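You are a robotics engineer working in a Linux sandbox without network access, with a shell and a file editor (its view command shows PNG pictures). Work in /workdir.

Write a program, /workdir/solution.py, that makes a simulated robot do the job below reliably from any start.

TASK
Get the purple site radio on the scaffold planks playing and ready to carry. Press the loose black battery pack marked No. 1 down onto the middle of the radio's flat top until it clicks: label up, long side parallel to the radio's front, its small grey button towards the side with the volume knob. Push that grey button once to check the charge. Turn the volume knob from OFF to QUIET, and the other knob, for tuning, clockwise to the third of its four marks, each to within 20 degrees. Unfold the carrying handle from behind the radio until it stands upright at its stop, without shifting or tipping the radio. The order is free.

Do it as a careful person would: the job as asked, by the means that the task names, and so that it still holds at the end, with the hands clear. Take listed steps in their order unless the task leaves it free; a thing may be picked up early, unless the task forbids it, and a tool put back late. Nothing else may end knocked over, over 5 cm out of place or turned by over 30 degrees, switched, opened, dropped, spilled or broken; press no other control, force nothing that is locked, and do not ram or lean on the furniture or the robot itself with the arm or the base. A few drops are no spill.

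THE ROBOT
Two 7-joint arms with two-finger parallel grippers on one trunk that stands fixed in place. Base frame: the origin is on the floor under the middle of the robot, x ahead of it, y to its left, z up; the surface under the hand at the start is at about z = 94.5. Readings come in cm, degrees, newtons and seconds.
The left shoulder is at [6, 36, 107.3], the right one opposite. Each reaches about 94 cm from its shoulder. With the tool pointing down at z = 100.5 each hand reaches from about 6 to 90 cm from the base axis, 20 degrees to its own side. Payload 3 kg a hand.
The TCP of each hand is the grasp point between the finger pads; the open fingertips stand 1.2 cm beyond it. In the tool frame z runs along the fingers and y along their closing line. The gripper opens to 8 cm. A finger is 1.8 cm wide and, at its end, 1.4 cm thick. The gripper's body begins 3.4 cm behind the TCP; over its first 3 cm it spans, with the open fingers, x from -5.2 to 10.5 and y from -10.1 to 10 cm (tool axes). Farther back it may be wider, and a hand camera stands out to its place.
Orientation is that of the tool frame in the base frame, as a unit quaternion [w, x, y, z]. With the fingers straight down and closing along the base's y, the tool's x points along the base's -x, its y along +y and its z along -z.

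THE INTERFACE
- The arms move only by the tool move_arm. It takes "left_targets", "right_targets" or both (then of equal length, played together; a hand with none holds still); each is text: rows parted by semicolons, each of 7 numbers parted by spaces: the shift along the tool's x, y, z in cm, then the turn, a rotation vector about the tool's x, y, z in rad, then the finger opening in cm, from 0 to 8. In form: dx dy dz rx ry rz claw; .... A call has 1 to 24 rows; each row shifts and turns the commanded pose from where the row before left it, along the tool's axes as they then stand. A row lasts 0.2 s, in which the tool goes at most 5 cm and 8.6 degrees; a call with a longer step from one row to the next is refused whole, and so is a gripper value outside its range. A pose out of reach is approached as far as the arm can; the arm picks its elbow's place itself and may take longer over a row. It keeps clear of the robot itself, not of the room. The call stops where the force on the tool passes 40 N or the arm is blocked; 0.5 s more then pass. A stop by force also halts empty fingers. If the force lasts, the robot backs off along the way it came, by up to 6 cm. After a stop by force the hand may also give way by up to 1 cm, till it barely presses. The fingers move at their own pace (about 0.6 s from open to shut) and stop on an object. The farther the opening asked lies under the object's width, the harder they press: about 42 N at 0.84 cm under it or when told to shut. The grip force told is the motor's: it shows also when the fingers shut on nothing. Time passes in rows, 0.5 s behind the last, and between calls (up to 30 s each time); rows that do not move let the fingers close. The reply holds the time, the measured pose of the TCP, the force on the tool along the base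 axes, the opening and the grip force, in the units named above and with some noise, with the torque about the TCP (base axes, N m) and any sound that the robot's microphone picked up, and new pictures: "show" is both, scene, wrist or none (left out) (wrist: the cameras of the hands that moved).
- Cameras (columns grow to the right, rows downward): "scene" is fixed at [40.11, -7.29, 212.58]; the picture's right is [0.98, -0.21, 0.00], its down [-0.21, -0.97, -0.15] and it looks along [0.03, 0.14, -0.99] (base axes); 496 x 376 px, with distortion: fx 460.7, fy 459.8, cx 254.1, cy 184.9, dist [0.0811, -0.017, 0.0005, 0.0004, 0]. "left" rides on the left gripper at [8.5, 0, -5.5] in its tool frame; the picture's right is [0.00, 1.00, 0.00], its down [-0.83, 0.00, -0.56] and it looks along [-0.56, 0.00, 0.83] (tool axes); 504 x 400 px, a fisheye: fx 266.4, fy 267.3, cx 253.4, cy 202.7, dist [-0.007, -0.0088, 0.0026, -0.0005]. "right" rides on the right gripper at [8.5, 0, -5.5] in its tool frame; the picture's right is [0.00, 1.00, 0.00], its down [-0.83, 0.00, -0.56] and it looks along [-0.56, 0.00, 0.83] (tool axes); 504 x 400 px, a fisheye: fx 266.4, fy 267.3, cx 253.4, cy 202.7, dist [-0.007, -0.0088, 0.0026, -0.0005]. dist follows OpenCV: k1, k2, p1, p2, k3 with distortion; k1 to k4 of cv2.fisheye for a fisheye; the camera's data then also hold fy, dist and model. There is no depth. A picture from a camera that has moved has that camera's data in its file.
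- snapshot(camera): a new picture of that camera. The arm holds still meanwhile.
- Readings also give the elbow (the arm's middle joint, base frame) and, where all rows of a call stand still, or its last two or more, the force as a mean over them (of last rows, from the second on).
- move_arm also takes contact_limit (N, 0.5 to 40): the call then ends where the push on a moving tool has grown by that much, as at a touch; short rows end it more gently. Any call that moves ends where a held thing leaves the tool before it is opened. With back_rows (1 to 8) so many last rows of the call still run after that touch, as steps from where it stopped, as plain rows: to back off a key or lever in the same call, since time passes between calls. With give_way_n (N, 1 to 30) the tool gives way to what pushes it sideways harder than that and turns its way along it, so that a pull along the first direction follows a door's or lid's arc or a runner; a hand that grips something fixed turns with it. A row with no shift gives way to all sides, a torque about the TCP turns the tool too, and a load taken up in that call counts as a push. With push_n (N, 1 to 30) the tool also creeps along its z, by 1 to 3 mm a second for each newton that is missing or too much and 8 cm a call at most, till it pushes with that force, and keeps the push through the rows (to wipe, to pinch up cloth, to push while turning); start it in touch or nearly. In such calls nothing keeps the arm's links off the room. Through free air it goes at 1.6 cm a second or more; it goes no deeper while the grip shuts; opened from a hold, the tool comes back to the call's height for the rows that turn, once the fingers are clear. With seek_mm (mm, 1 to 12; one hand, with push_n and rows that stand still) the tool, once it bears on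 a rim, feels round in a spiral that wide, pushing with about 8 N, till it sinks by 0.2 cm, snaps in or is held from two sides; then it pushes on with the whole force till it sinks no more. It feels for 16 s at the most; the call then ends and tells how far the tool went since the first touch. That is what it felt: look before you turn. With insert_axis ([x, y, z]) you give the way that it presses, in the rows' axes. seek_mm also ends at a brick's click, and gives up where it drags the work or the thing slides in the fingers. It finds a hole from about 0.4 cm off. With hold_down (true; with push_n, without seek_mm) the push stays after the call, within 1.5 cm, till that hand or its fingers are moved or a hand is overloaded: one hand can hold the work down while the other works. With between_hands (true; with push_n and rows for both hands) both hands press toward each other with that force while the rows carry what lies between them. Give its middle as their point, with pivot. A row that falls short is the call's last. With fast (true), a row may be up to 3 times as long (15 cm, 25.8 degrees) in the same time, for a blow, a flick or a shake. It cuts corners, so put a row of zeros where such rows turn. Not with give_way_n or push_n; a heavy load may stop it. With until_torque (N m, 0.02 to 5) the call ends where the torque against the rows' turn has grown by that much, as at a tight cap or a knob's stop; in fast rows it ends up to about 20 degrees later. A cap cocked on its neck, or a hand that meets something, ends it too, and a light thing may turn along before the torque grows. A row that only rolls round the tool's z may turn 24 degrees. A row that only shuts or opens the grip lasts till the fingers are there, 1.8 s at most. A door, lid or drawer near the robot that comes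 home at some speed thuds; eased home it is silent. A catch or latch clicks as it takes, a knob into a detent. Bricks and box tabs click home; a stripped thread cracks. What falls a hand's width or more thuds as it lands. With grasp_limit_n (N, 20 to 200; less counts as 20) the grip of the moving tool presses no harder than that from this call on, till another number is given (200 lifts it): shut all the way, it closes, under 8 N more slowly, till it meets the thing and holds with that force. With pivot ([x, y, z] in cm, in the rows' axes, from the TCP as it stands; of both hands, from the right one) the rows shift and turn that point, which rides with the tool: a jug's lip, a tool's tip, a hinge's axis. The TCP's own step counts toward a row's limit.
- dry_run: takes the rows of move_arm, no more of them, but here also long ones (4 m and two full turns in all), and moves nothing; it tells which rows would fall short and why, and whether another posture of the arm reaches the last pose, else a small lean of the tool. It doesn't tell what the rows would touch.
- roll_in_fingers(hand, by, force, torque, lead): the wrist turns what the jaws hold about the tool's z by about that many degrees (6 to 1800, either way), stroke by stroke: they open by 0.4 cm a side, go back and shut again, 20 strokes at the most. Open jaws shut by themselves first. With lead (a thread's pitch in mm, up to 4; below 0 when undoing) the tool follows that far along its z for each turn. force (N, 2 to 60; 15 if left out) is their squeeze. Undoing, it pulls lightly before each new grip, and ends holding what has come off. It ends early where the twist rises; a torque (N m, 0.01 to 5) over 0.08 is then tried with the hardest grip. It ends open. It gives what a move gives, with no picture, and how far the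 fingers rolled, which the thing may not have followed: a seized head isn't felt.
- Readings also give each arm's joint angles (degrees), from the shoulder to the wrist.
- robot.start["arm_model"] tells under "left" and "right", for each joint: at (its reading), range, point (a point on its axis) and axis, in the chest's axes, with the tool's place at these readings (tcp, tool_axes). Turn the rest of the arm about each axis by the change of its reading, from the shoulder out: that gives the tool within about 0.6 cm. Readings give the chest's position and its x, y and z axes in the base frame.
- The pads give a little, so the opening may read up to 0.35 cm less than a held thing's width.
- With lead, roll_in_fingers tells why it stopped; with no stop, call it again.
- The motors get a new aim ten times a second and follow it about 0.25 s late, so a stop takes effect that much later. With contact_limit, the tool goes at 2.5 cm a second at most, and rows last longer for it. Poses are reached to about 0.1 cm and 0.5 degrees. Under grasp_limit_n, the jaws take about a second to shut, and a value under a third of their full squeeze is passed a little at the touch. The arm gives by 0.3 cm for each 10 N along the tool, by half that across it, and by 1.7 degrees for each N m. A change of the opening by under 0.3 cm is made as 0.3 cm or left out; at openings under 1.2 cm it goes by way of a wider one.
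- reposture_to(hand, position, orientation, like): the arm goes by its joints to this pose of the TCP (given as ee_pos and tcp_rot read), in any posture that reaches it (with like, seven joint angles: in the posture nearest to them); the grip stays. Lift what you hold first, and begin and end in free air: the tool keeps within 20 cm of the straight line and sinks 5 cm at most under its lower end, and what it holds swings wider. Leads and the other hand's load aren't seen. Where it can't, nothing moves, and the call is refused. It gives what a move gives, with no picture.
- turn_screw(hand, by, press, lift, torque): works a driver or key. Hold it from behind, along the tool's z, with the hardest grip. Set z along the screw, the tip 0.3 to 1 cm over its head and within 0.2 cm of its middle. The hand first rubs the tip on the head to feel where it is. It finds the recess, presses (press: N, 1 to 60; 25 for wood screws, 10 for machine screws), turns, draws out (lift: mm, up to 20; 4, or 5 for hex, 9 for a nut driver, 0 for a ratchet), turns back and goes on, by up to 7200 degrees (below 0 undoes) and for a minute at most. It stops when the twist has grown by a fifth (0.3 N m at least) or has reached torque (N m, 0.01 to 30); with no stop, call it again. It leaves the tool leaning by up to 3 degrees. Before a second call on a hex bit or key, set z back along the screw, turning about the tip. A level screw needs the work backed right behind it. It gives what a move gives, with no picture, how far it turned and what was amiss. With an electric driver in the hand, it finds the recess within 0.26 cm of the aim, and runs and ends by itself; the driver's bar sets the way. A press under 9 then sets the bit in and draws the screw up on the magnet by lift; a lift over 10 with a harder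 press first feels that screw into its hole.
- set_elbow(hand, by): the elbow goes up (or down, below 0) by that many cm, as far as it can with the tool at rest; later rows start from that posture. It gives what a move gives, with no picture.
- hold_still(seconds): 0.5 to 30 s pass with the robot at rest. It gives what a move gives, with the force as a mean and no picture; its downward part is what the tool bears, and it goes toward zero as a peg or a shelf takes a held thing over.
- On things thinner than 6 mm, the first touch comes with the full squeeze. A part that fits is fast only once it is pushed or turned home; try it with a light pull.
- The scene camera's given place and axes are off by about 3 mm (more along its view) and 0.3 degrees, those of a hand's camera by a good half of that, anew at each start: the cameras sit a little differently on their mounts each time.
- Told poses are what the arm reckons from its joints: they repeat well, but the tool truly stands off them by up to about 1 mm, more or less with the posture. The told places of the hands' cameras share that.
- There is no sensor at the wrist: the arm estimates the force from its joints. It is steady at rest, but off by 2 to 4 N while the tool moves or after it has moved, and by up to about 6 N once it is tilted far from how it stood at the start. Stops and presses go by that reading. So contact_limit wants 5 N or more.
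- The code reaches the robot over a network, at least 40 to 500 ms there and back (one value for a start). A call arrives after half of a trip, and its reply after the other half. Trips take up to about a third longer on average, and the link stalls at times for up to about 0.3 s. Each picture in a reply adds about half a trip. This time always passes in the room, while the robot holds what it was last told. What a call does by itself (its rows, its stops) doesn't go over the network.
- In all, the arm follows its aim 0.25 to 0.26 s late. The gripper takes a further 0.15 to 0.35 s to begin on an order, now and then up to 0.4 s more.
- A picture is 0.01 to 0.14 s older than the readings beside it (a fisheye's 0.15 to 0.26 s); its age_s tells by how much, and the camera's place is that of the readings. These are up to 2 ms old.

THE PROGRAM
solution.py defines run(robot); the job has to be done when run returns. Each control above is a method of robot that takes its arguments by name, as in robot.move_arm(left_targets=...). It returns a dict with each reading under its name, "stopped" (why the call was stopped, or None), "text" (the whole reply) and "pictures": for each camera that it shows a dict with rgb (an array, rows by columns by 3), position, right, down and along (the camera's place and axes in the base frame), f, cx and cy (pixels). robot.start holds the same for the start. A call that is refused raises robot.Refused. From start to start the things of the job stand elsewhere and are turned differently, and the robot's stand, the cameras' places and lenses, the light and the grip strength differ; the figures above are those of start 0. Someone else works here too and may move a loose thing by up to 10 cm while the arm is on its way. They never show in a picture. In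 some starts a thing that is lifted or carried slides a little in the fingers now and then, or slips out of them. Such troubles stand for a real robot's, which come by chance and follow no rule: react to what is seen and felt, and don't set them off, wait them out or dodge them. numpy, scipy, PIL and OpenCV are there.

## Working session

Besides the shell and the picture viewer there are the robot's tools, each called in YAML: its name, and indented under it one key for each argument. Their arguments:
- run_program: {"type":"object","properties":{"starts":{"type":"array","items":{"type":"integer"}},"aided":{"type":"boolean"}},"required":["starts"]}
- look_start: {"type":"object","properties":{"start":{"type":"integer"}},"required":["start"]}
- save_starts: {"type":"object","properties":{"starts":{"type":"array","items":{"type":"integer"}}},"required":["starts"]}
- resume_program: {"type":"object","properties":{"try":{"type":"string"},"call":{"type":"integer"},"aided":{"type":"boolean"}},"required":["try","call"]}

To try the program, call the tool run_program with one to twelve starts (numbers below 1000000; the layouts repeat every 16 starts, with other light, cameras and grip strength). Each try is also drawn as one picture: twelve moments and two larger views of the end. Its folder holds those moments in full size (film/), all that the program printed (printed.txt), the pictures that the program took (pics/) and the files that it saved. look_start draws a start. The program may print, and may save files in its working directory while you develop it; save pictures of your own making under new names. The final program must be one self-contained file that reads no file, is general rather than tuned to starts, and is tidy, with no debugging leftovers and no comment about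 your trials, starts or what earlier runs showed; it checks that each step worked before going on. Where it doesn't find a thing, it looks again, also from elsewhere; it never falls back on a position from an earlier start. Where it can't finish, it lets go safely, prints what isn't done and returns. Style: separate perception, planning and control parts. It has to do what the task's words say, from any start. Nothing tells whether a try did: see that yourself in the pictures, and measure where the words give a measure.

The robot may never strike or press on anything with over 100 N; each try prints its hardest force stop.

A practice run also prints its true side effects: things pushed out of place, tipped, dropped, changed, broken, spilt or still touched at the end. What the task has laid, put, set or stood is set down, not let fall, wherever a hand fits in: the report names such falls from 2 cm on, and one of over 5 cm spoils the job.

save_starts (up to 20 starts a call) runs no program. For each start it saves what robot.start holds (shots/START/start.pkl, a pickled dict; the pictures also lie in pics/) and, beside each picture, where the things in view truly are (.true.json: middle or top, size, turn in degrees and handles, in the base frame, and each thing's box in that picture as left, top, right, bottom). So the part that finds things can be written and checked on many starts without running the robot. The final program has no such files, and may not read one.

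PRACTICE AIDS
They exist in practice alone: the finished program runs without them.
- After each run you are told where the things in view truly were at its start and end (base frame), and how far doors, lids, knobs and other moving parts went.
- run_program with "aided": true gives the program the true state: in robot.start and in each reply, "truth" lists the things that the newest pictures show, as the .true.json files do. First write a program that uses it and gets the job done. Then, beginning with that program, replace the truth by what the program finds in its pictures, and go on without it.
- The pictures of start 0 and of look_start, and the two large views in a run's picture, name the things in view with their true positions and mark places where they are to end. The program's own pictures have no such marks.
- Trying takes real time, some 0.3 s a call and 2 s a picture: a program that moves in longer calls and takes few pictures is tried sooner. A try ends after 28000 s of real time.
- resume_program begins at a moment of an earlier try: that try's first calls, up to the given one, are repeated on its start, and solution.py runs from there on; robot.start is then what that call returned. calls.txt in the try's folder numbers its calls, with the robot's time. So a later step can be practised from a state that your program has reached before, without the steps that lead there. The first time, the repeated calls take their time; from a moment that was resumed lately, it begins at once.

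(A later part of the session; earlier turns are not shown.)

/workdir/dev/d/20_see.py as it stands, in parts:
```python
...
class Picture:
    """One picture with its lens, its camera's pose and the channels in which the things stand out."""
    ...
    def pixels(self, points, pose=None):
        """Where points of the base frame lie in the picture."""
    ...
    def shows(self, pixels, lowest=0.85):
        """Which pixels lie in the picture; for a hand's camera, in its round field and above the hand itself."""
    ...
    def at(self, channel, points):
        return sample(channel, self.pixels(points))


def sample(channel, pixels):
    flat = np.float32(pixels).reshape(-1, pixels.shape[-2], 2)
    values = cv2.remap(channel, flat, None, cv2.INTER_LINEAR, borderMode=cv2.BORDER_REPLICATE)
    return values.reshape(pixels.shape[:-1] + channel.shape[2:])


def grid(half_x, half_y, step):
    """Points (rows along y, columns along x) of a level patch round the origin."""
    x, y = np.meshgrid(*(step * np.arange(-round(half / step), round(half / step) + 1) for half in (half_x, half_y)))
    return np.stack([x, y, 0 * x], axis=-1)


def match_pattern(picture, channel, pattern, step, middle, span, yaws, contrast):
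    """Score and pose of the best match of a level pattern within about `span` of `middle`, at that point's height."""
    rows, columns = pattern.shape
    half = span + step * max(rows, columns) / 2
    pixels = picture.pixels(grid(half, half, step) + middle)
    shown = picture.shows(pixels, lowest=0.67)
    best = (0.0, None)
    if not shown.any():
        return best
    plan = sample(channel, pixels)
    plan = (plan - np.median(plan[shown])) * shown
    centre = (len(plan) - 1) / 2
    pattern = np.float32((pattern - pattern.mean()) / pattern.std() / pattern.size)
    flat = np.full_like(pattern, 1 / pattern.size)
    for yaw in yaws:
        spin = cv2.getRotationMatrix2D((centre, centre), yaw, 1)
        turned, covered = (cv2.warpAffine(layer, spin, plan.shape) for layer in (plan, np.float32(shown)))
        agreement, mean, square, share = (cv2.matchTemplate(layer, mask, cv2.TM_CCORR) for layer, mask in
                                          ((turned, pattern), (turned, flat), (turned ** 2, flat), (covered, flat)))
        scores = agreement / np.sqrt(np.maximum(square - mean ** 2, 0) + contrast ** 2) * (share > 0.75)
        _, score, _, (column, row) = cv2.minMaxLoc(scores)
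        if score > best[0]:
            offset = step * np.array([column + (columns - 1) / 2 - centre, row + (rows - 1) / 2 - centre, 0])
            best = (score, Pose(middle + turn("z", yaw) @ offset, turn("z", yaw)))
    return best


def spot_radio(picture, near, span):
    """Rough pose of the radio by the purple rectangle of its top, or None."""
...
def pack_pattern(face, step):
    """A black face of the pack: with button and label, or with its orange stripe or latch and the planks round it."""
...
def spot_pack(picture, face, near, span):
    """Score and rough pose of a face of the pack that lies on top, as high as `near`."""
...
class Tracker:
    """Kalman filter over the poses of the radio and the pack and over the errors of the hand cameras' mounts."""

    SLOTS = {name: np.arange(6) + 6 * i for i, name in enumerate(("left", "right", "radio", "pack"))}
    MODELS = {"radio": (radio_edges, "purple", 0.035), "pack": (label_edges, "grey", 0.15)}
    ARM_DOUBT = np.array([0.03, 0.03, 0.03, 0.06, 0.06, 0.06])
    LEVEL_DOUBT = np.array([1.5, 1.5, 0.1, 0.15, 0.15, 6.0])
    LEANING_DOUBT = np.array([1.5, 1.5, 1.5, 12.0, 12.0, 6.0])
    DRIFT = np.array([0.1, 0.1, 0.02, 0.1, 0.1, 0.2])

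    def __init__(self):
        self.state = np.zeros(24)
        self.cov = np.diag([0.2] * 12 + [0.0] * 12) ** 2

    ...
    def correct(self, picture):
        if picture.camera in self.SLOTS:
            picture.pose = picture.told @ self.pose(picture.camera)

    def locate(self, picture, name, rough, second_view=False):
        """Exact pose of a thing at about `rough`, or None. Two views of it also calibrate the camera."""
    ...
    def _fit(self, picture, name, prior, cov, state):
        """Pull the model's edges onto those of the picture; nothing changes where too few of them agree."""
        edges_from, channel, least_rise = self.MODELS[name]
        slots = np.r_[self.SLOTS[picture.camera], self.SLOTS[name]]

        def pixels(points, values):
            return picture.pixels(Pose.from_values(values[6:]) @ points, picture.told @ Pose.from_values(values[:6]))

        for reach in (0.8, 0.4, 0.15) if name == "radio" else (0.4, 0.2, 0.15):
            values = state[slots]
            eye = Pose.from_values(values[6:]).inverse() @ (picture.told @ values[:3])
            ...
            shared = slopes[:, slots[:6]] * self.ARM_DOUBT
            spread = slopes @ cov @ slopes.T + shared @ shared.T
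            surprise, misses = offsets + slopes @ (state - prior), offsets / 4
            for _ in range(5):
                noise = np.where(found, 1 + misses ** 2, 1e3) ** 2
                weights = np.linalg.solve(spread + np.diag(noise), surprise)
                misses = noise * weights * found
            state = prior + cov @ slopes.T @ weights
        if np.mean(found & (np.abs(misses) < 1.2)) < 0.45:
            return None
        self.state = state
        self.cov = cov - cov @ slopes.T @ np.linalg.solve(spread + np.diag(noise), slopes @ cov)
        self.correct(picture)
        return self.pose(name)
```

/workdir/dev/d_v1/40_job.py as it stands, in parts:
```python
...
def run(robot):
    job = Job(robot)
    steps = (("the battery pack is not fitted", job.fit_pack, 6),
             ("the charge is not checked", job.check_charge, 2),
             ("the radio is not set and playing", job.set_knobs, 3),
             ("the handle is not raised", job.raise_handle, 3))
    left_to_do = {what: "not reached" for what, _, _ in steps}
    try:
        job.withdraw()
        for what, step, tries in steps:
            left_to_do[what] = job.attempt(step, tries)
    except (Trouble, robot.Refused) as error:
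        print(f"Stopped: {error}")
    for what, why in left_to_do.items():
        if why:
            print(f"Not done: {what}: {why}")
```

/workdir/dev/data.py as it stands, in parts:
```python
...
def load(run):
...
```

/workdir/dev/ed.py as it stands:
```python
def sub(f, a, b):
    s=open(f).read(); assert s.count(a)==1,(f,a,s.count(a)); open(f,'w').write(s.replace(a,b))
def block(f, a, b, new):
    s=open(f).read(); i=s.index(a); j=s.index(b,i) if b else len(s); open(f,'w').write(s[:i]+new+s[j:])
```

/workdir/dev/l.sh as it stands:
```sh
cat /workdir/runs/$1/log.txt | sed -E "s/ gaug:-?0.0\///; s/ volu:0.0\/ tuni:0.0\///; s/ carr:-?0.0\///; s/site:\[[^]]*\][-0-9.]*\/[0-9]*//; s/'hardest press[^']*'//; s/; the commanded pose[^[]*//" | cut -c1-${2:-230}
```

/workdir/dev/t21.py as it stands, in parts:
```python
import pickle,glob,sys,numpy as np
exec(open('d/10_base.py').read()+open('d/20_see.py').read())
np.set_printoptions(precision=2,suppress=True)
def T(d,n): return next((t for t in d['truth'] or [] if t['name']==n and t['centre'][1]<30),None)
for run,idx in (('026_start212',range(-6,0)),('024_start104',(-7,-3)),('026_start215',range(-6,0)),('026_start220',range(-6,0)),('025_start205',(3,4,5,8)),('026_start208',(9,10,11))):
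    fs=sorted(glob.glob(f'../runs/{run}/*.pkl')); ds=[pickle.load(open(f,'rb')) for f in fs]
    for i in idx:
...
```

View /tmp/a.png

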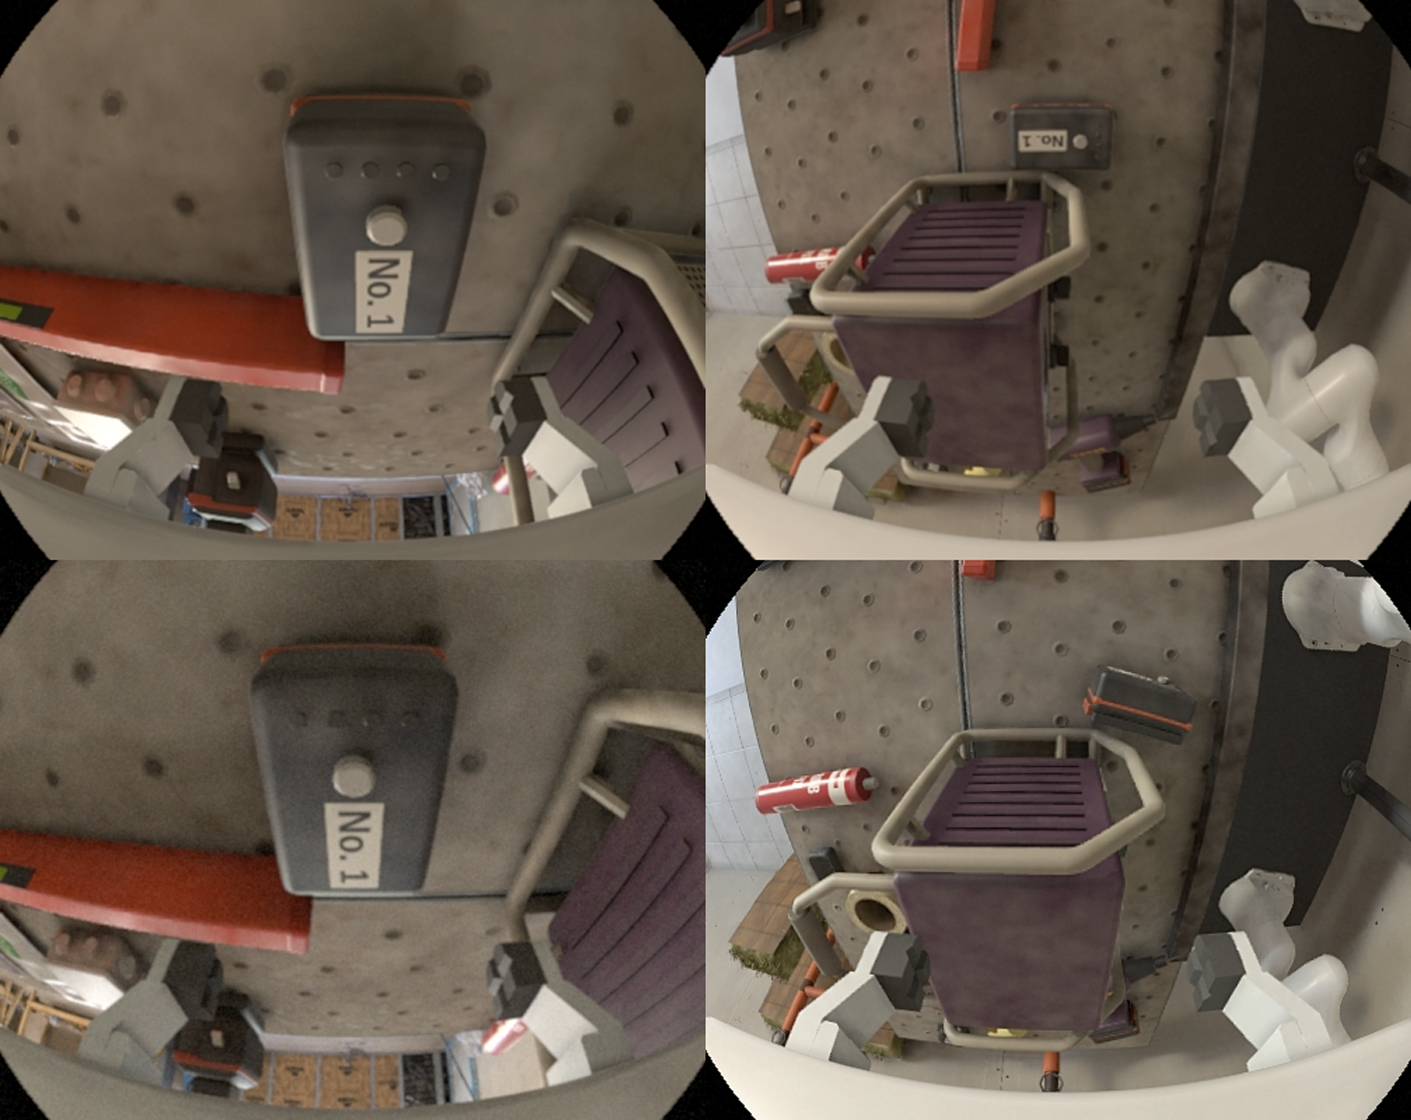

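```bash
cd /workdir/dev; cat > t22.py <<'E'
import pickle,glob,sys,numpy as np
from multiprocessing import Pool
src=open('d/10_base.py').read()+open('d/20_see.py').read()
src=src.replace("        if np.mean(found & (np.abs(misses) < 1.2)) <","        AG.append(np.mean(found & (np.abs(misses) < 1.2)))\n        if np.mean(found & (np.abs(misses) < 1.2)) <")
if len(sys.argv)>1: src=src.replace("    plan = sample(channel, pixels)\n","    plan = cv2.GaussianBlur(sample(channel, pixels), (0, 0), %s)\n"%sys.argv[1])
exec(src); AG=[]
cv2.setNumThreads(1)
np.set_printoptions(precision=2,suppress=True)
def T(d,n): return next((t for t in d['truth'] or [] if t['name']==n and t['centre'][1]<30),None)
def one(f):
    d=pickle.load(open(f,'rb')); cam=f[:-4].split('_')[-1]; t=T(d,'battery pack'); p=Picture(cam,d['pic'])
    if cam=='scene' or not t or 'held' in f or 'front' in f or 'handle' in f or 'charge' in f: return []
    z=100.3 if t['centre'][2]<110 else 126.5
    if cam=='left' and (z<110 or 'seepack' not in f): return []
    out=[]
    for near,span in (([*t['centre'][:2],z],12),([*t['centre'][:2],z],2)):
        s,q=spot_pack(p,'label',np.array(near),span)
        if q is None: continue
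        AG.clear(); r=Tracker().locate(p,'pack',q)
        up=t['tilt']<5
        ok=up and np.linalg.norm(q.pos[:2]-t['centre'][:2])<2
        out.append((f[8:],span,up,ok,s,AG[0] if AG else 0,AG[-1] if AG else 0))
    return out
fs=sorted(glob.glob('../runs/02[2-6]*/*.pkl'))
with Pool(2) as P: R=sum(P.map(one,fs,8),[])
for up,ok in ((1,1),(1,0),(0,0)):
    A=np.array([r[4:] for r in R if r[2]==up and r[3]==ok])
    if len(A): print(up,ok,len(A),'min',A.min(0),'p5',np.percentile(A,5,axis=0),'med',np.median(A,0),'max',A.max(0))
for r in R:
    if (not r[3] and r[4]>0.6) or (r[3] and (r[4]<0.66 or r[5]<0.7)): print(r[0],r[1:4],np.array(r[4:]))
E
python t22.py | head -50; python t22.py 0.8 | head -50
```

```text
1 1 469 min [0.59 0.91 0.91] p5 [0.68 1.   1.  ] med [0.85 1.   1.  ] max [0.9 1.  1. ]
1 0 73 min [0.11 0.   0.  ] p5 [0.3  0.08 0.09] med [0.55 0.36 0.36] max [0.75 0.84 0.84]
0 0 40 min [0.27 0.   0.  ] p5 [0.27 0.   0.  ] med [0.41 0.25 0.28] max [0.68 0.71 0.71]
022_start102/07_packlow_right.pkl (12, True, np.True_) [0.65 1.   1.  ]
022_start102/07_packlow_right.pkl (2, True, np.True_) [0.65 1.   1.  ]
022_start103/07_packlow_right.pkl (12, True, np.True_) [0.65 1.   1.  ]
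022_start103/21_knob_right.pkl (12, True, np.False_) [0.61 0.21 0.2 ]
022_start105/07_packlow_right.pkl (12, True, np.True_) [0.59 1.   1.  ]
022_start105/07_packlow_right.pkl (2, True, np.True_) [0.63 0.91 0.91]
022_start107/05_packlow_right.pkl (12, True, np.True_) [0.61 0.91 0.91]
022_start107/05_packlow_right.pkl (2, True, np.True_) [0.64 0.91 0.91]
022_start107/19_knob_right.pkl (12, True, np.False_) [0.61 0.27 0.29]
022_start108/07_packlow_right.pkl (12, True, np.True_) [0.61 0.91 0.91]
022_start108/07_packlow_right.pkl (2, True, np.True_) [0.64 0.91 0.91]
022_start110/05_packlow_right.pkl (12, True, np.True_) [0.59 1.   1.  ]
022_start110/05_packlow_right.pkl (2, True, np.True_) [0.62 0.91 0.91]
022_start110/19_knob_right.pkl (12, True, np.False_) [0.62 0.3  0.29]
022_start96/07_packlow_right.pkl (12, True, np.True_) [0.64 0.91 0.91]
022_start97/07_packlow_right.pkl (12, True, np.True_) [0.65 0.91 0.91]
022_start97/21_knob_right.pkl (12, True, np.False_) [0.6  0.25 0.25]
022_start98/09_packlow_right.pkl (12, True, np.True_) [0.65 1.   1.  ]
022_start98/09_packlow_right.pkl (2, True, np.True_) [0.65 1.   1.  ]
022_start99/05_packlow_right.pkl (12, True, np.True_) [0.63 1.   1.  ]
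022_start99/05_packlow_right.pkl (2, True, np.True_) [0.65 1.   1.  ]
022_start99/17_knob_right.pkl (12, True, np.False_) [0.64 0.62 0.62]
024_start106/08_seepack_right.pkl (12, True, np.False_) [0.73 0.7  0.7 ]
025_start202/17_seepack_right.pkl (12, True, np.False_) [0.74 0.73 0.73]
025_start205/08_seepack_right.pkl (12, True, np.False_) [0.75 0.75 0.75]
025_start205/17_seepack_right.pkl (12, True, np.False_) [0.75 0.71 0.71]
025_start205/26_seepack_right.pkl (12, True, np.False_) [0.73 0.73 0.73]
025_start205/34_seepack_right.pkl (12, True, np.False_) [0.74 0.7  0.7 ]
025_start205/42_seepack_right.pkl (12, True, np.False_) [0.73 0.73 0.73]
025_start205/50_seepack_right.pkl (12, True, np.False_) [0.73 0.71 0.71]
025_start206/06_seepack_right.pkl (12, True, np.False_) [0.74 0.84 0.84]
026_start212/29_run_right.pkl (12, False, False) [0.68 0.43 0.5 ]
026_start212/29_run_right.pkl (2, False, False) [0.6  0.36 0.38]
026_start214/10_run_right.pkl (12, True, np.False_) [0.61 0.36 0.43]
1 1 471 min [0.59 0.91 0.91] p5 [0.68 1.   1.  ] med [0.85 1.   1.  ] max [0.89 1.   1.  ]
1 0 71 min [0.11 0.   0.  ] p5 [0.3  0.06 0.08] med [0.55 0.36 0.36] max [0.75 0.8  0.8 ]
0 0 40 min [0.27 0.   0.  ] p5 [0.29 0.   0.  ] med [0.43 0.28 0.31] max [0.68 0.71 0.71]
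022_start102/07_packlow_right.pkl (12, True, np.True_) [0.64 1.   1.  ]
022_start102/07_packlow_right.pkl (2, True, np.True_) [0.65 1.   1.  ]
022_start103/07_packlow_right.pkl (12, True, np.True_) [0.65 1.   1.  ]
022_start103/21_knob_right.pkl (12, True, np.False_) [0.61 0.21 0.2 ]
022_start105/07_packlow_right.pkl (12, True, np.True_) [0.59 1.   1.  ]
022_start105/07_packlow_right.pkl (2, True, np.True_) [0.63 0.91 0.91]
022_start107/05_packlow_right.pkl (12, True, np.True_) [0.62 0.91 0.91]
022_start107/05_packlow_right.pkl (2, True, np.True_) [0.65 0.91 0.91]
022_start107/19_knob_right.pkl (12, True, np.False_) [0.62 0.27 0.29]
022_start108/07_packlow_right.pkl (12, True, np.True_) [0.62 0.91 0.91]
022_start108/07_packlow_right.pkl (2, True, np.True_) [0.64 0.91 0.91]
022_start110/05_packlow_right.pkl (12, True, np.True_) [0.59 1.   1.  ]
022_start110/05_packlow_right.pkl (2, True, np.True_) [0.62 0.91 0.91]
022_start110/19_knob_right.pkl (12, True, np.False_) [0.62 0.3  0.29]
022_start96/07_packlow_right.pkl (12, True, np.True_) [0.64 1.   1.  ]
022_start97/07_packlow_right.pkl (12, True, np.True_) [0.65 0.91 0.91]
022_start97/21_knob_right.pkl (12, True, np.False_) [0.6  0.25 0.25]
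022_start98/09_packlow_right.pkl (12, True, np.True_) [0.65 1.   1.  ]
022_start98/09_packlow_right.pkl (2, True, np.True_) [0.65 1.   1.  ]
022_start99/05_packlow_right.pkl (12, True, np.True_) [0.63 1.   1.  ]
022_start99/05_packlow_right.pkl (2, True, np.True_) [0.65 1.   1.  ]
022_start99/17_knob_right.pkl (12, True, np.False_) [0.63 0.52 0.52]
025_start202/17_seepack_right.pkl (12, True, np.False_) [0.73 0.73 0.73]
025_start205/08_seepack_right.pkl (12, True, np.False_) [0.74 0.75 0.75]
025_start205/17_seepack_right.pkl (12, True, np.False_) [0.75 0.71 0.71]
025_start205/26_seepack_right.pkl (12, True, np.False_) [0.73 0.73 0.73]
025_start205/34_seepack_right.pkl (12, True, np.False_) [0.74 0.7  0.7 ]
025_start205/42_seepack_right.pkl (12, True, np.False_) [0.73 0.71 0.71]
025_start205/50_seepack_right.pkl (12, True, np.False_) [0.72 0.71 0.71]
026_start212/29_run_right.pkl (12, False, False) [0.68 0.41 0.5 ]
026_start212/29_run_right.pkl (2, False, False) [0.6  0.36 0.38]
026_start214/10_run_right.pkl (12, True, np.False_) [0.61 0.36 0.43]
```

```bash
cd /workdir/dev; cat > t23.py <<'E'
import pickle,glob,sys,numpy as np
exec(open('d/10_base.py').read()+open('d/20_see.py').read())
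np.set_printoptions(precision=2,suppress=True)
ims=[]
for f in ('025_start205/08_seepack_right','022_start105/07_packlow_right','025_start205/04_seepack_right'):
    d=pickle.load(open(f'../runs/{f}.pkl','rb')); p=Picture('right',d['pic']); t=next(t for t in d['truth'] if t['name']=='battery pack' and t['centre'][1]<30)
    for span in (12,2):
        s,q=spot_pack(p,'label',np.array([*t['centre'][:2],100.3]),span); print(f,s,q.pos,q.yaw,t['centre'],t['yaw'])
        pts=q@grid(5,3,0.1); v=p.at(p.light,pts)*p.shows(p.pixels(pts),0.67); ims.append(np.hstack([np.clip((v-3.5)*120,0,255),pack_pattern('label',0.1)]))
cv2.imwrite('/tmp/a.png',cv2.resize(np.vstack(ims),None,fx=2.5,fy=2.5))
E
python t23.py
```

```text
025_start205/08_seepack_right 0.7450850009918213 [ 61.14 -21.61 100.3 ] -91.99999999999999 [53.2, -9.2, 97.4] 1.0
025_start205/08_seepack_right 0.7123735547065735 [ 53.25  -9.05 100.3 ] 0.0 [53.2, -9.2, 97.4] 1.0
022_start105/07_packlow_right 0.588010847568512 [ 53.1 -14.8 100.3] -2.0 [53.1, -14.8, 97.4] 0.0
022_start105/07_packlow_right 0.5835370421409607 [ 53.05 -14.79 100.3 ] -2.0 [53.1, -14.8, 97.4] 0.0
025_start205/04_seepack_right 0.8755135536193848 [ 53.   -3.  100.3] 0.0 [53.0, -3.0, 97.4] 0.0
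025_start205/04_seepack_right 0.8755135536193848 [ 53.   -3.  100.3] 0.0 [53.0, -3.0, 97.4] 0.0[ WARN:0@0.941] global loadsave.cpp:1063 imwrite_ Unsupported depth image for selected encoder is fallbacked to CV_8U.
```

View /tmp/a.png

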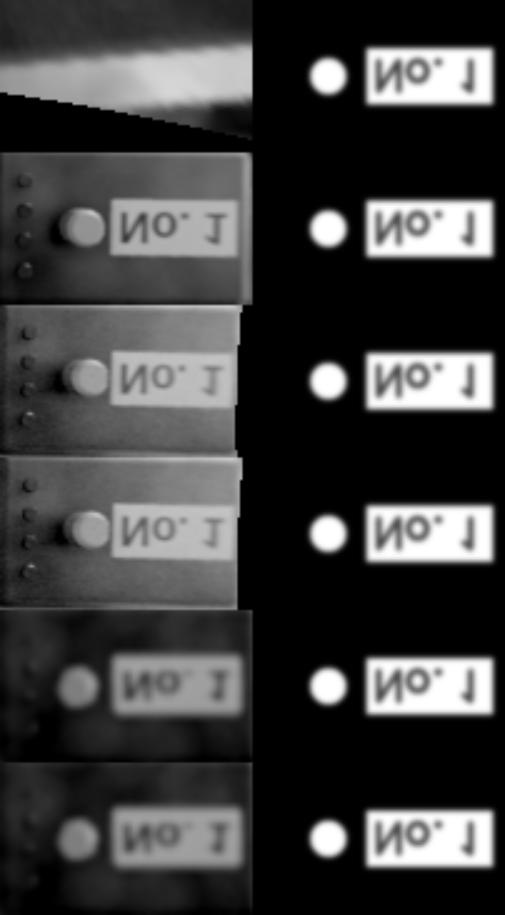

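```bash
cd /workdir/dev; for r in 210 211 221; do echo == $r; sh l.sh 026_start$r 200 | tail -7; done; ls ../shots | head -30; python - <<'E'
import json,glob,numpy as np
for s in range(16):
    fs=glob.glob(f'/workdir/shots/{s}/pics/*true.json'); T={}
    for f in fs:
        j=json.load(open(f)); j=j if isinstance(j,list) else j.get('things',j)
        for t in j:
            if 'centre' in t: T[(t['name'],round(t['centre'][1]))]=t
    r=next(t for (n,_),t in T.items() if n=='site radio')
    print(s,'radio',r['centre'][:2],r['yaw'],' | '.join(f"{t['name'][:12]} {np.round(t['centre']).astype(int).tolist()} {np.round(t.get('size',0)).astype(int).tolist()} y{t.get('yaw')}" for t in T.values() if t['centre'][1]<r['centre'][1]-14 and t['centre'][1]>r['centre'][1]-70 and t['centre'][0]<85 and 90<t['centre'][2]))
E
```

```text
== 210
#92 r 3  > 170.7 [51.76, 10.27, 131.22] F [-0.9, -1.0, 0.4] w 7.99 q [55, 37, -16, 28, 0, 116, 91]  ['right hand out of reach, approached as far as the arm can: row 1 (row 1: the arm is stretched; sho
#93 r 2  > 171.5 [51.68, 10.16, 131.41] F [-1.4, -0.7, 0.3] w 7.99 q [55, 37, -16, 27, 0, 116, 91]  ['right hand out of reach, approached as far as the arm can: row 1 (row 1: the arm is stretched; sho
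#94 r 2  > 173.3 [51.63, 10.12, 131.51] F [-1.7, 0.3, 0.1] w 7.99 q [55, 37, -16, 27, 0, 117, 91]  ['right hand out of reach, approached as far as the arm can: row 1 (row 1: the arm is stretched; shor
TROUBLE the right hand did not get where it was sent (out of reach)
#95 r 3  > 174.3 [51.53, 10.06, 131.56] F [-1.8, 0.0, 0.3] w 7.99 q [55, 36, -16, 29, 0, 116, 91]  ['right hand out of reach, approached as far as the arm can: row 1 (row 1: the arm is stretched; shor
#96 r 16  > 175.2 [51.54, 10.09, 131.66] F [-1.3, -0.2, 0.8] w 7.99 q [55, 37, -16, 28, 0, 116, 91]  ['right hand out of reach, approached as far as the arm can: row 1 (row 1: the arm is stretched; sh
TROUBLE the right hand did not get where it was sent (out of reach)
== 211
#33 r 3  > 57.1 [55.35, 12.25, 130.67] F [-0.5, -0.7, -0.2] w 8.0 q [54, 38, -20, 31, 6, 106, 41]  ['right hand out of reach, approached as far as the arm can: row 3 (row 3: the arm is stretched; shor
#34 r 1  > 57.9 [55.39, 12.23, 130.78] F [-0.3, 0.2, -0.6] w 8.0 q [53, 39, -20, 28, 6, 107, 41]  ['right hand out of reach, approached as far as the arm can: row 1 (row 1: the arm is stretched; short
#35 r 1  > 58.8 [55.32, 12.14, 130.88] F [-0.5, 0.7, -1.5] w 8.0 q [53, 39, -20, 27, 6, 107, 41]  ['right hand out of reach, approached as far as the arm can: row 1 (row 1: the arm is stretched; short
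TROUBLE the right hand did not get where it was sent (out of reach)
#36 r 3  > 59.7 [55.2, 12.09, 131.09] F [0.2, 0.2, -1.5] w 8.0 q [53, 39, -19, 27, 6, 108, 41]  ['right hand out of reach, approached as far as the arm can: row 1 (row 1: the arm is stretched; short b
#37 r 16  > 60.6 [55.17, 12.07, 131.18] F [-0.4, -0.1, -0.9] w 8.0 q [53, 39, -19, 27, 6, 108, 41]  ['right hand out of reach, approached as far as the arm can: row 1 (row 1: the arm is stretched; sho
TROUBLE the right hand did not get where it was sent (out of reach)
== 221
#63 r 3  > 117.5 [59.04, 8.75, 130.7] F [0.1, 0.8, -0.2] w 8.0 q [42, 39, 0, 27, -6, 106, 40]  ['right hand out of reach, approached as far as the arm can: row 2 (row 2: the arm is stretched; short by
#64 r 2  > 118.5 [58.99, 8.73, 130.71] F [0.0, 0.7, -0.3] w 8.0 q [42, 39, -1, 27, -6, 107, 40]  ['right hand out of reach, approached as far as the arm can: row 1 (row 1: the arm is stretched; short 
#65 r 2  > 119.2 [58.93, 8.66, 130.88] F [-1.9, 0.5, -1.7] w 8.0 q [42, 39, -1, 27, -6, 107, 40]  ['right hand out of reach, approached as far as the arm can: row 1 (row 1: the arm is stretched; short
TROUBLE the right hand did not get where it was sent (out of reach)
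#66 r 3  > 120.0 [58.8, 8.6, 131.05] F [-1.0, 0.2, -1.0] w 8.0 q [43, 38, -2, 28, -6, 106, 40]  ['right hand out of reach, approached as far as the arm can: row 1 (row 1: the arm is stretched; short b
#67 r 16  > 120.9 [58.76, 8.59, 131.13] F [-0.3, 0.2, -1.4] w 8.0 q [43, 38, -2, 27, -6, 107, 39]  ['right hand out of reach, approached as far as the arm can: row 1 (row 1: the arm is stretched; shor
TROUBLE the right hand did not get where it was sent (out of reach)
0
1
10
11
12
13
14
15
2
3
4
5
6
7
8
9
0 radio [54.3, 11.0] -90.0 battery gaug [51, -13, 101] 0 yNone
1 radio [52.5, 16.0] -90.0 battery gaug [46, -8, 101] 0 yNone
2 radio [52.5, 16.0] -90.0 battery gaug [46, -8, 101] 0 yNone
3 radio [55.4, 18.9] -87.0 
4 radio [56.6, 1.0] -90.0 
5 radio [56.6, 11.3] -90.0 battery gaug [46, -8, 101] 0 yNone
6 radio [51.2, 7.6] -94.0 battery gaug [51, -13, 101] 0 yNone
7 radio [56.6, 13.4] -90.0 battery gaug [46, -8, 101] 0 yNone
8 radio [46.9, -3.8] -88.0 
9 radio [52.7, 11.0] -90.0 battery gaug [51, -13, 101] 0 yNone
10 radio [51.6, 17.1] -92.0 battery gaug [46, -3, 101] 0 yNone
11 radio [56.6, 12.5] -90.0 battery gaug [46, -18, 101] 0 yNone
12 radio [53.0, 11.0] -90.0 battery gaug [46, -13, 101] 0 yNone
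13 radio [61.6, 15.5] -90.0 
14 radio [56.6, 9.0] -90.0 battery gaug [46, -18, 101] 0 yNone
15 radio [56.6, 9.0] -90.0 battery gaug [46, -18, 101] 0 yNone
```

```bash
cd /workdir/dev; python - <<'E'
import pickle,glob,numpy as np
exec(open('d/10_base.py').read()+open('d/20_see.py').read())
fs={}
for f in sorted(glob.glob('../runs/02[2-6]*/0[013]_*scene.pkl')):
    s=int(f.split('start')[1].split('/')[0])%16; fs[s]=f
ims=[]
for s in sorted(fs):
    d=pickle.load(open(fs[s],'rb')); p=Picture('scene',d['pic'])
    pts=grid(35,45,0.25)+[55,-10,96]
    im=p.at(np.float32(d['pic']['rgb']),pts); im=np.uint8(255*(im/255)**0.75).transpose(1,0,2)[::-1,::-1].copy()
    cv2.putText(im,str(s),(5,25),0,0.8,(255,255,0),2); ims.append(im)
while len(ims)%4: ims.append(0*ims[0])
cv2.imwrite('/tmp/a.png',np.vstack([np.hstack(ims[i:i+4]) for i in range(0,len(ims),4)])[...,::-1])
E
```

```text
(no output)
```

View /tmp/a.png

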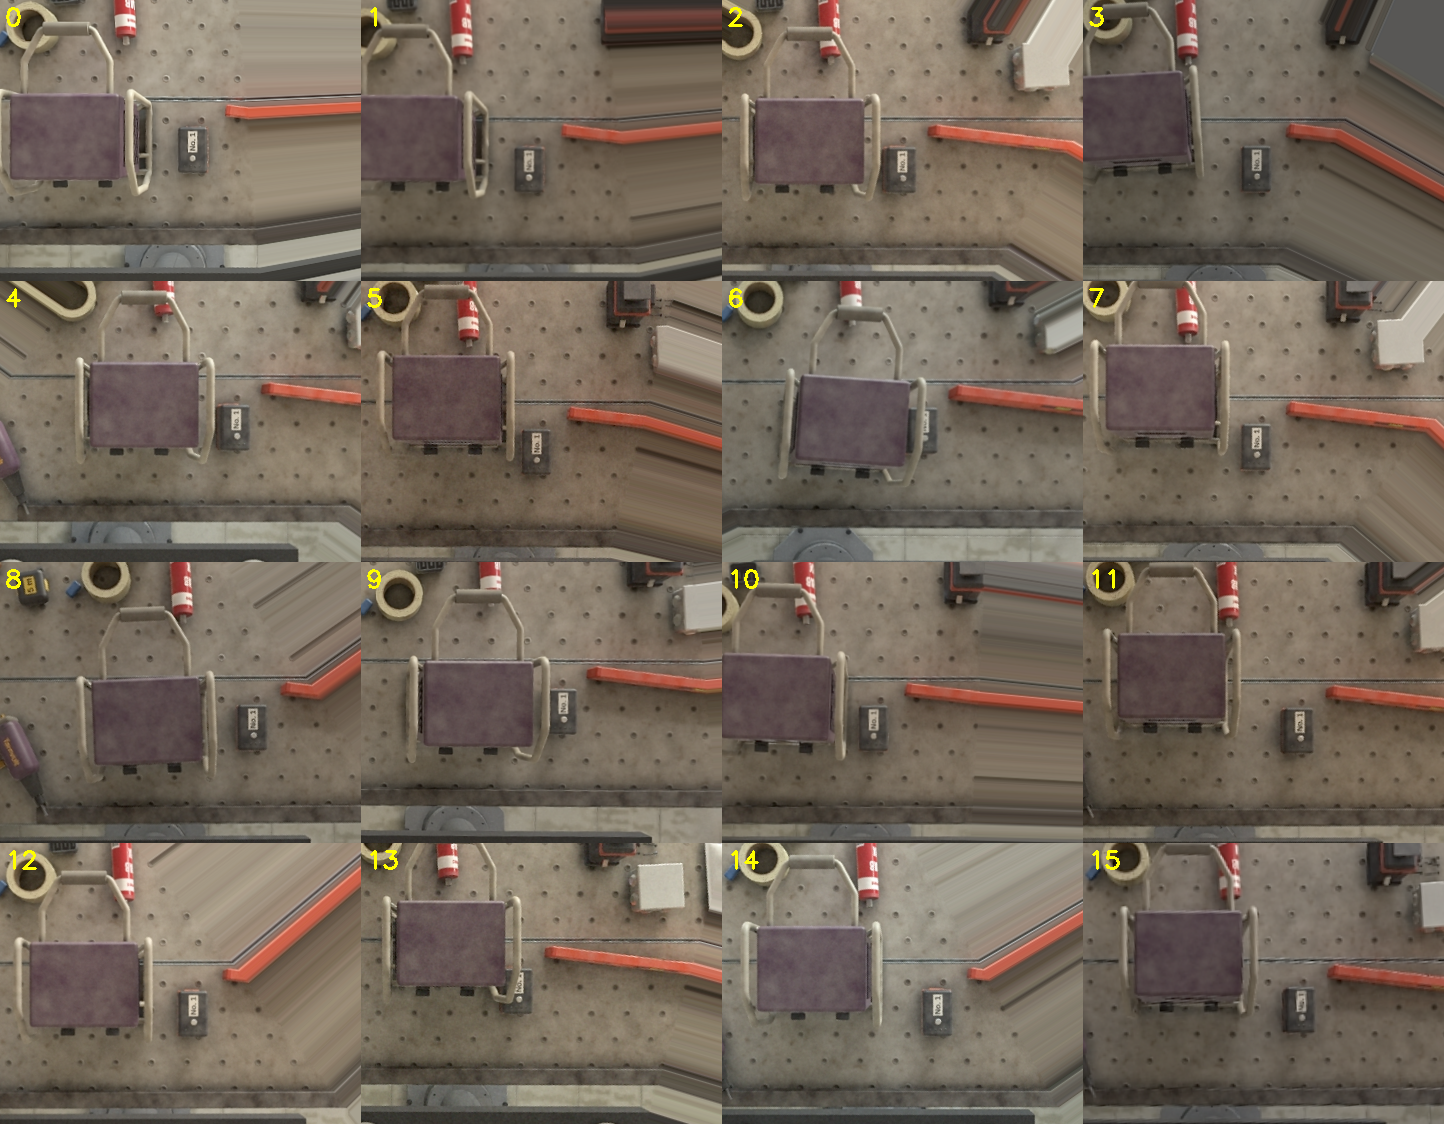

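```bash
cd /workdir/dev/d; python - <<'E'
exec(open('../ed.py').read())
sub('20_see.py','''    MODELS = {"radio": (radio_edges, "purple", 0.035), "pack": (label_edges, "grey", 0.15)}
''','''    MODELS = {"radio": (radio_edges, "purple", 0.035, 0.45),  # edges, channel, least rise, share that has to agree
              "pack": (label_edges, "grey", 0.15, 0.88)}
''')
sub('20_see.py','edges_from, channel, least_rise = self','edges_from, channel, least_rise, least_share = self')
sub('20_see.py','< 1.2)) < 0.45:','< 1.2)) < least_share:')
E
cd ..; cat > t24.py <<'E'
import pickle,glob,sys,numpy as np
src=open('d/10_base.py').read()+open('d/20_see.py').read()
src=src.replace("        if np.mean(found & (np.abs(misses) < 1.2)) <","        AG.append((round(np.mean(found & (np.abs(misses) < 1.2)),2), round(float(np.sqrt(np.mean(misses**2))),2)))\n        if np.mean(found & (np.abs(misses) < 1.2)) <")
exec(src); AG=[]
np.set_printoptions(precision=2,suppress=True,legacy='1.25')
def T(d,n): return next((t for t in d['truth'] or [] if t['name']==n and t['centre'][1]<30),None)
for run in ('026_start208','026_start209','026_start217','026_start221','026_start213'):
    fs=sorted(glob.glob(f'../runs/{run}/*.pkl')); tr=Tracker()
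    for f in fs:
        if 'surveyradio' in f:
            d=pickle.load(open(f,'rb')); p=Picture('left',d['pic']); tr.correct(p)
            tr.locate(p,'radio',spot_radio(p,[55,10],20),'01_' not in f and last=='surveyradio')
        last=f.split('_')[-2]
    for mode in ('auto','lean'):
      for k,f in enumerate((fs[-2],fs[-4])):
        d=pickle.load(open(f,'rb')); cam=f[:-4].split('_')[-1]; t=T(d,'battery pack'); p=Picture(cam,d['pic']); tr.correct(p)
        z=100.3 if t['centre'][2]<110 else 126.5
        s,q=spot_pack(p,'label',np.array([*t['centre'][:2],z]),12); AG.clear()
        if mode=='lean': tr.LEVEL_DOUBT=tr.LEANING_DOUBT
        r=tr.locate(p,'pack',q,k)
        print(run[4:],mode,cam,f'{s:.2f}',AG,'true tilt',t['tilt'],r and ((r@[0,0,-2.9])-t['centre'],np.degrees(np.arcsin(r.rot[:2,2])),round(r.yaw-t['yaw'],1)))
E
python t24.py
```

```text
start208 auto left 0.78 [(0.64, 0.33), (1.0, 0.05)] true tilt 8 (array([ 0.07, -0.12, -0.03]), array([0.31, 8.24]), -0.2)
start208 auto left 0.78 [(1.0, 0.07)] true tilt 8 (array([ 0.07, -0.03, -0.05]), array([0.39, 8.28]), -0.1)
start208 lean left 0.78 [(1.0, 0.05)] true tilt 8 (array([ 0.08, -0.06, -0.03]), array([0.34, 8.39]), -0.1)
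start208 lean left 0.78 [(1.0, 0.06)] true tilt 8 (array([ 0.08, -0.02, -0.05]), array([0.46, 8.25]), -0.1)
start209 auto left 0.84 [(0.82, 0.66), (1.0, 0.05)] true tilt 14 (array([-0.22, -0.05,  0.07]), array([-3.6 , 13.12]), -0.6)
start209 auto left 0.81 [(1.0, 0.14)] true tilt 14 (array([-0.12, -0.01,  0.02]), array([-3.83, 13.43]), -0.5)
start209 lean left 0.84 [(1.0, 0.05)] true tilt 14 (array([-0.19, -0.03,  0.07]), array([-3.53, 13.18]), -0.6)
start209 lean left 0.81 [(1.0, 0.11)] true tilt 14 (array([-0.12, -0.02,  0.03]), array([-3.71, 13.4 ]), -0.5)
start217 auto left 0.78 [(0.8, 0.56), (1.0, 0.08)] true tilt 18 (array([-0.  ,  0.08, -0.11]), array([-0.13, 17.69]), -0.4)
start217 auto left 0.78 [(1.0, 0.16)] true tilt 18 (array([ 0.02,  0.07, -0.04]), array([-0.02, 18.4 ]), -0.4)
start217 lean left 0.78 [(1.0, 0.08)] true tilt 18 (array([ 0.04,  0.08, -0.12]), array([-0.08, 17.73]), -0.4)
start217 lean left 0.78 [(1.0, 0.13)] true tilt 18 (array([ 0.01,  0.06, -0.02]), array([ 0.08, 18.45]), -0.4)
start221 auto right 0.84 [(1.0, 0.09)] true tilt 0 (array([-0.21, -0.1 ,  0.01]), array([-0.01,  0.  ]), -0.5)
start221 auto right 0.85 [(0.46, 0.51), (1.0, 0.14)] true tilt 0 (array([ 0.13, -0.24, -0.01]), array([-0.01,  0.03]), -0.1)
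start221 lean right 0.83 [(1.0, 0.06)] true tilt 0 (array([-0.13, -0.12, -0.03]), array([-0.7 ,  0.38]), -0.6)
start221 lean right 0.86 [(0.79, 0.32), (1.0, 0.08)] true tilt 0 (array([ 0.15, -0.23, -0.04]), array([-0.54,  0.38]), -0.5)
start213 auto left 0.76 [(1.0, 0.14)] true tilt 1 (array([-0.22, -0.14,  0.07]), array([-0.01, -0.  ]), -0.2)
start213 auto left 0.82 [(1.0, 0.1)] true tilt 1 (array([-0.12, -0.11,  0.04]), array([-0.03, -0.01]), -0.4)
start213 lean left 0.77 [(1.0, 0.04)] true tilt 1 (array([-0.03, -0.14, -0.07]), array([-0.99,  0.21]), -0.2)
start213 lean left 0.82 [(1.0, 0.08)] true tilt 1 (array([-0.07, -0.12, -0.02]), array([-0.75, -0.08]), -0.2)
```

```bash
cd /workdir/dev; sh l.sh 026_start221 150 | grep snap | tail -6; cat ../runs/026_start221/printed.txt | head -20
```

```text
#18 snap 4 right see_pack  batt:[53.0, -3.0, 97.4]0.0/0
#21 snap 5 right see_pack  batt:[53.0, -3.0, 97.4]0.0/0
#26 snap 6 right see_pack  batt:[53.0, -3.0, 97.4]0.0/0
#35 snap 7 right see_pack  batt:[53.1, -6.2, 97.4]1.0/0
#45 snap 8 right see_pack  batt:[53.3, -9.2, 97.4]1.0/0
#56 snap 9 right see_pack  batt:[53.3, -9.9, 97.4]1.0/0
Traceback (most recent call last):
  File "solution.py", line 1038, in run
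    try: job.lift_onto_radio(arm, pack)
         ~~~~~~~~~~~~~~~~~~~^^^^^^^^^^^
  File "solution.py", line 755, in lift_onto_radio
    return self.carry(arm, plan_pick(self.radio, pack), plan_put(self.radio, arm))
           ~~~~~~~~~~^^^^^^^^^^^^^^^^^^^^^^^^^^^^^^^^^^^^^^^^^^^^^^^^^^^^^^^^^^^^^
  File "solution.py", line 1026, in drop_carry
    arm.go(arm.pose.raised(4), pace=2)
    ~~~~~~^^^^^^^^^^^^^^^^^^^^^^^^^^^^
  File "solution.py", line 577, in go
    raise Trouble(f"the {self.hand} hand did not get where it was sent ({stopped or 'out of reach'})")
<run_path>.Trouble: the right hand did not get where it was sent (out of reach)

During handling of the above exception, another exception occurred:

Traceback (most recent call last):
```

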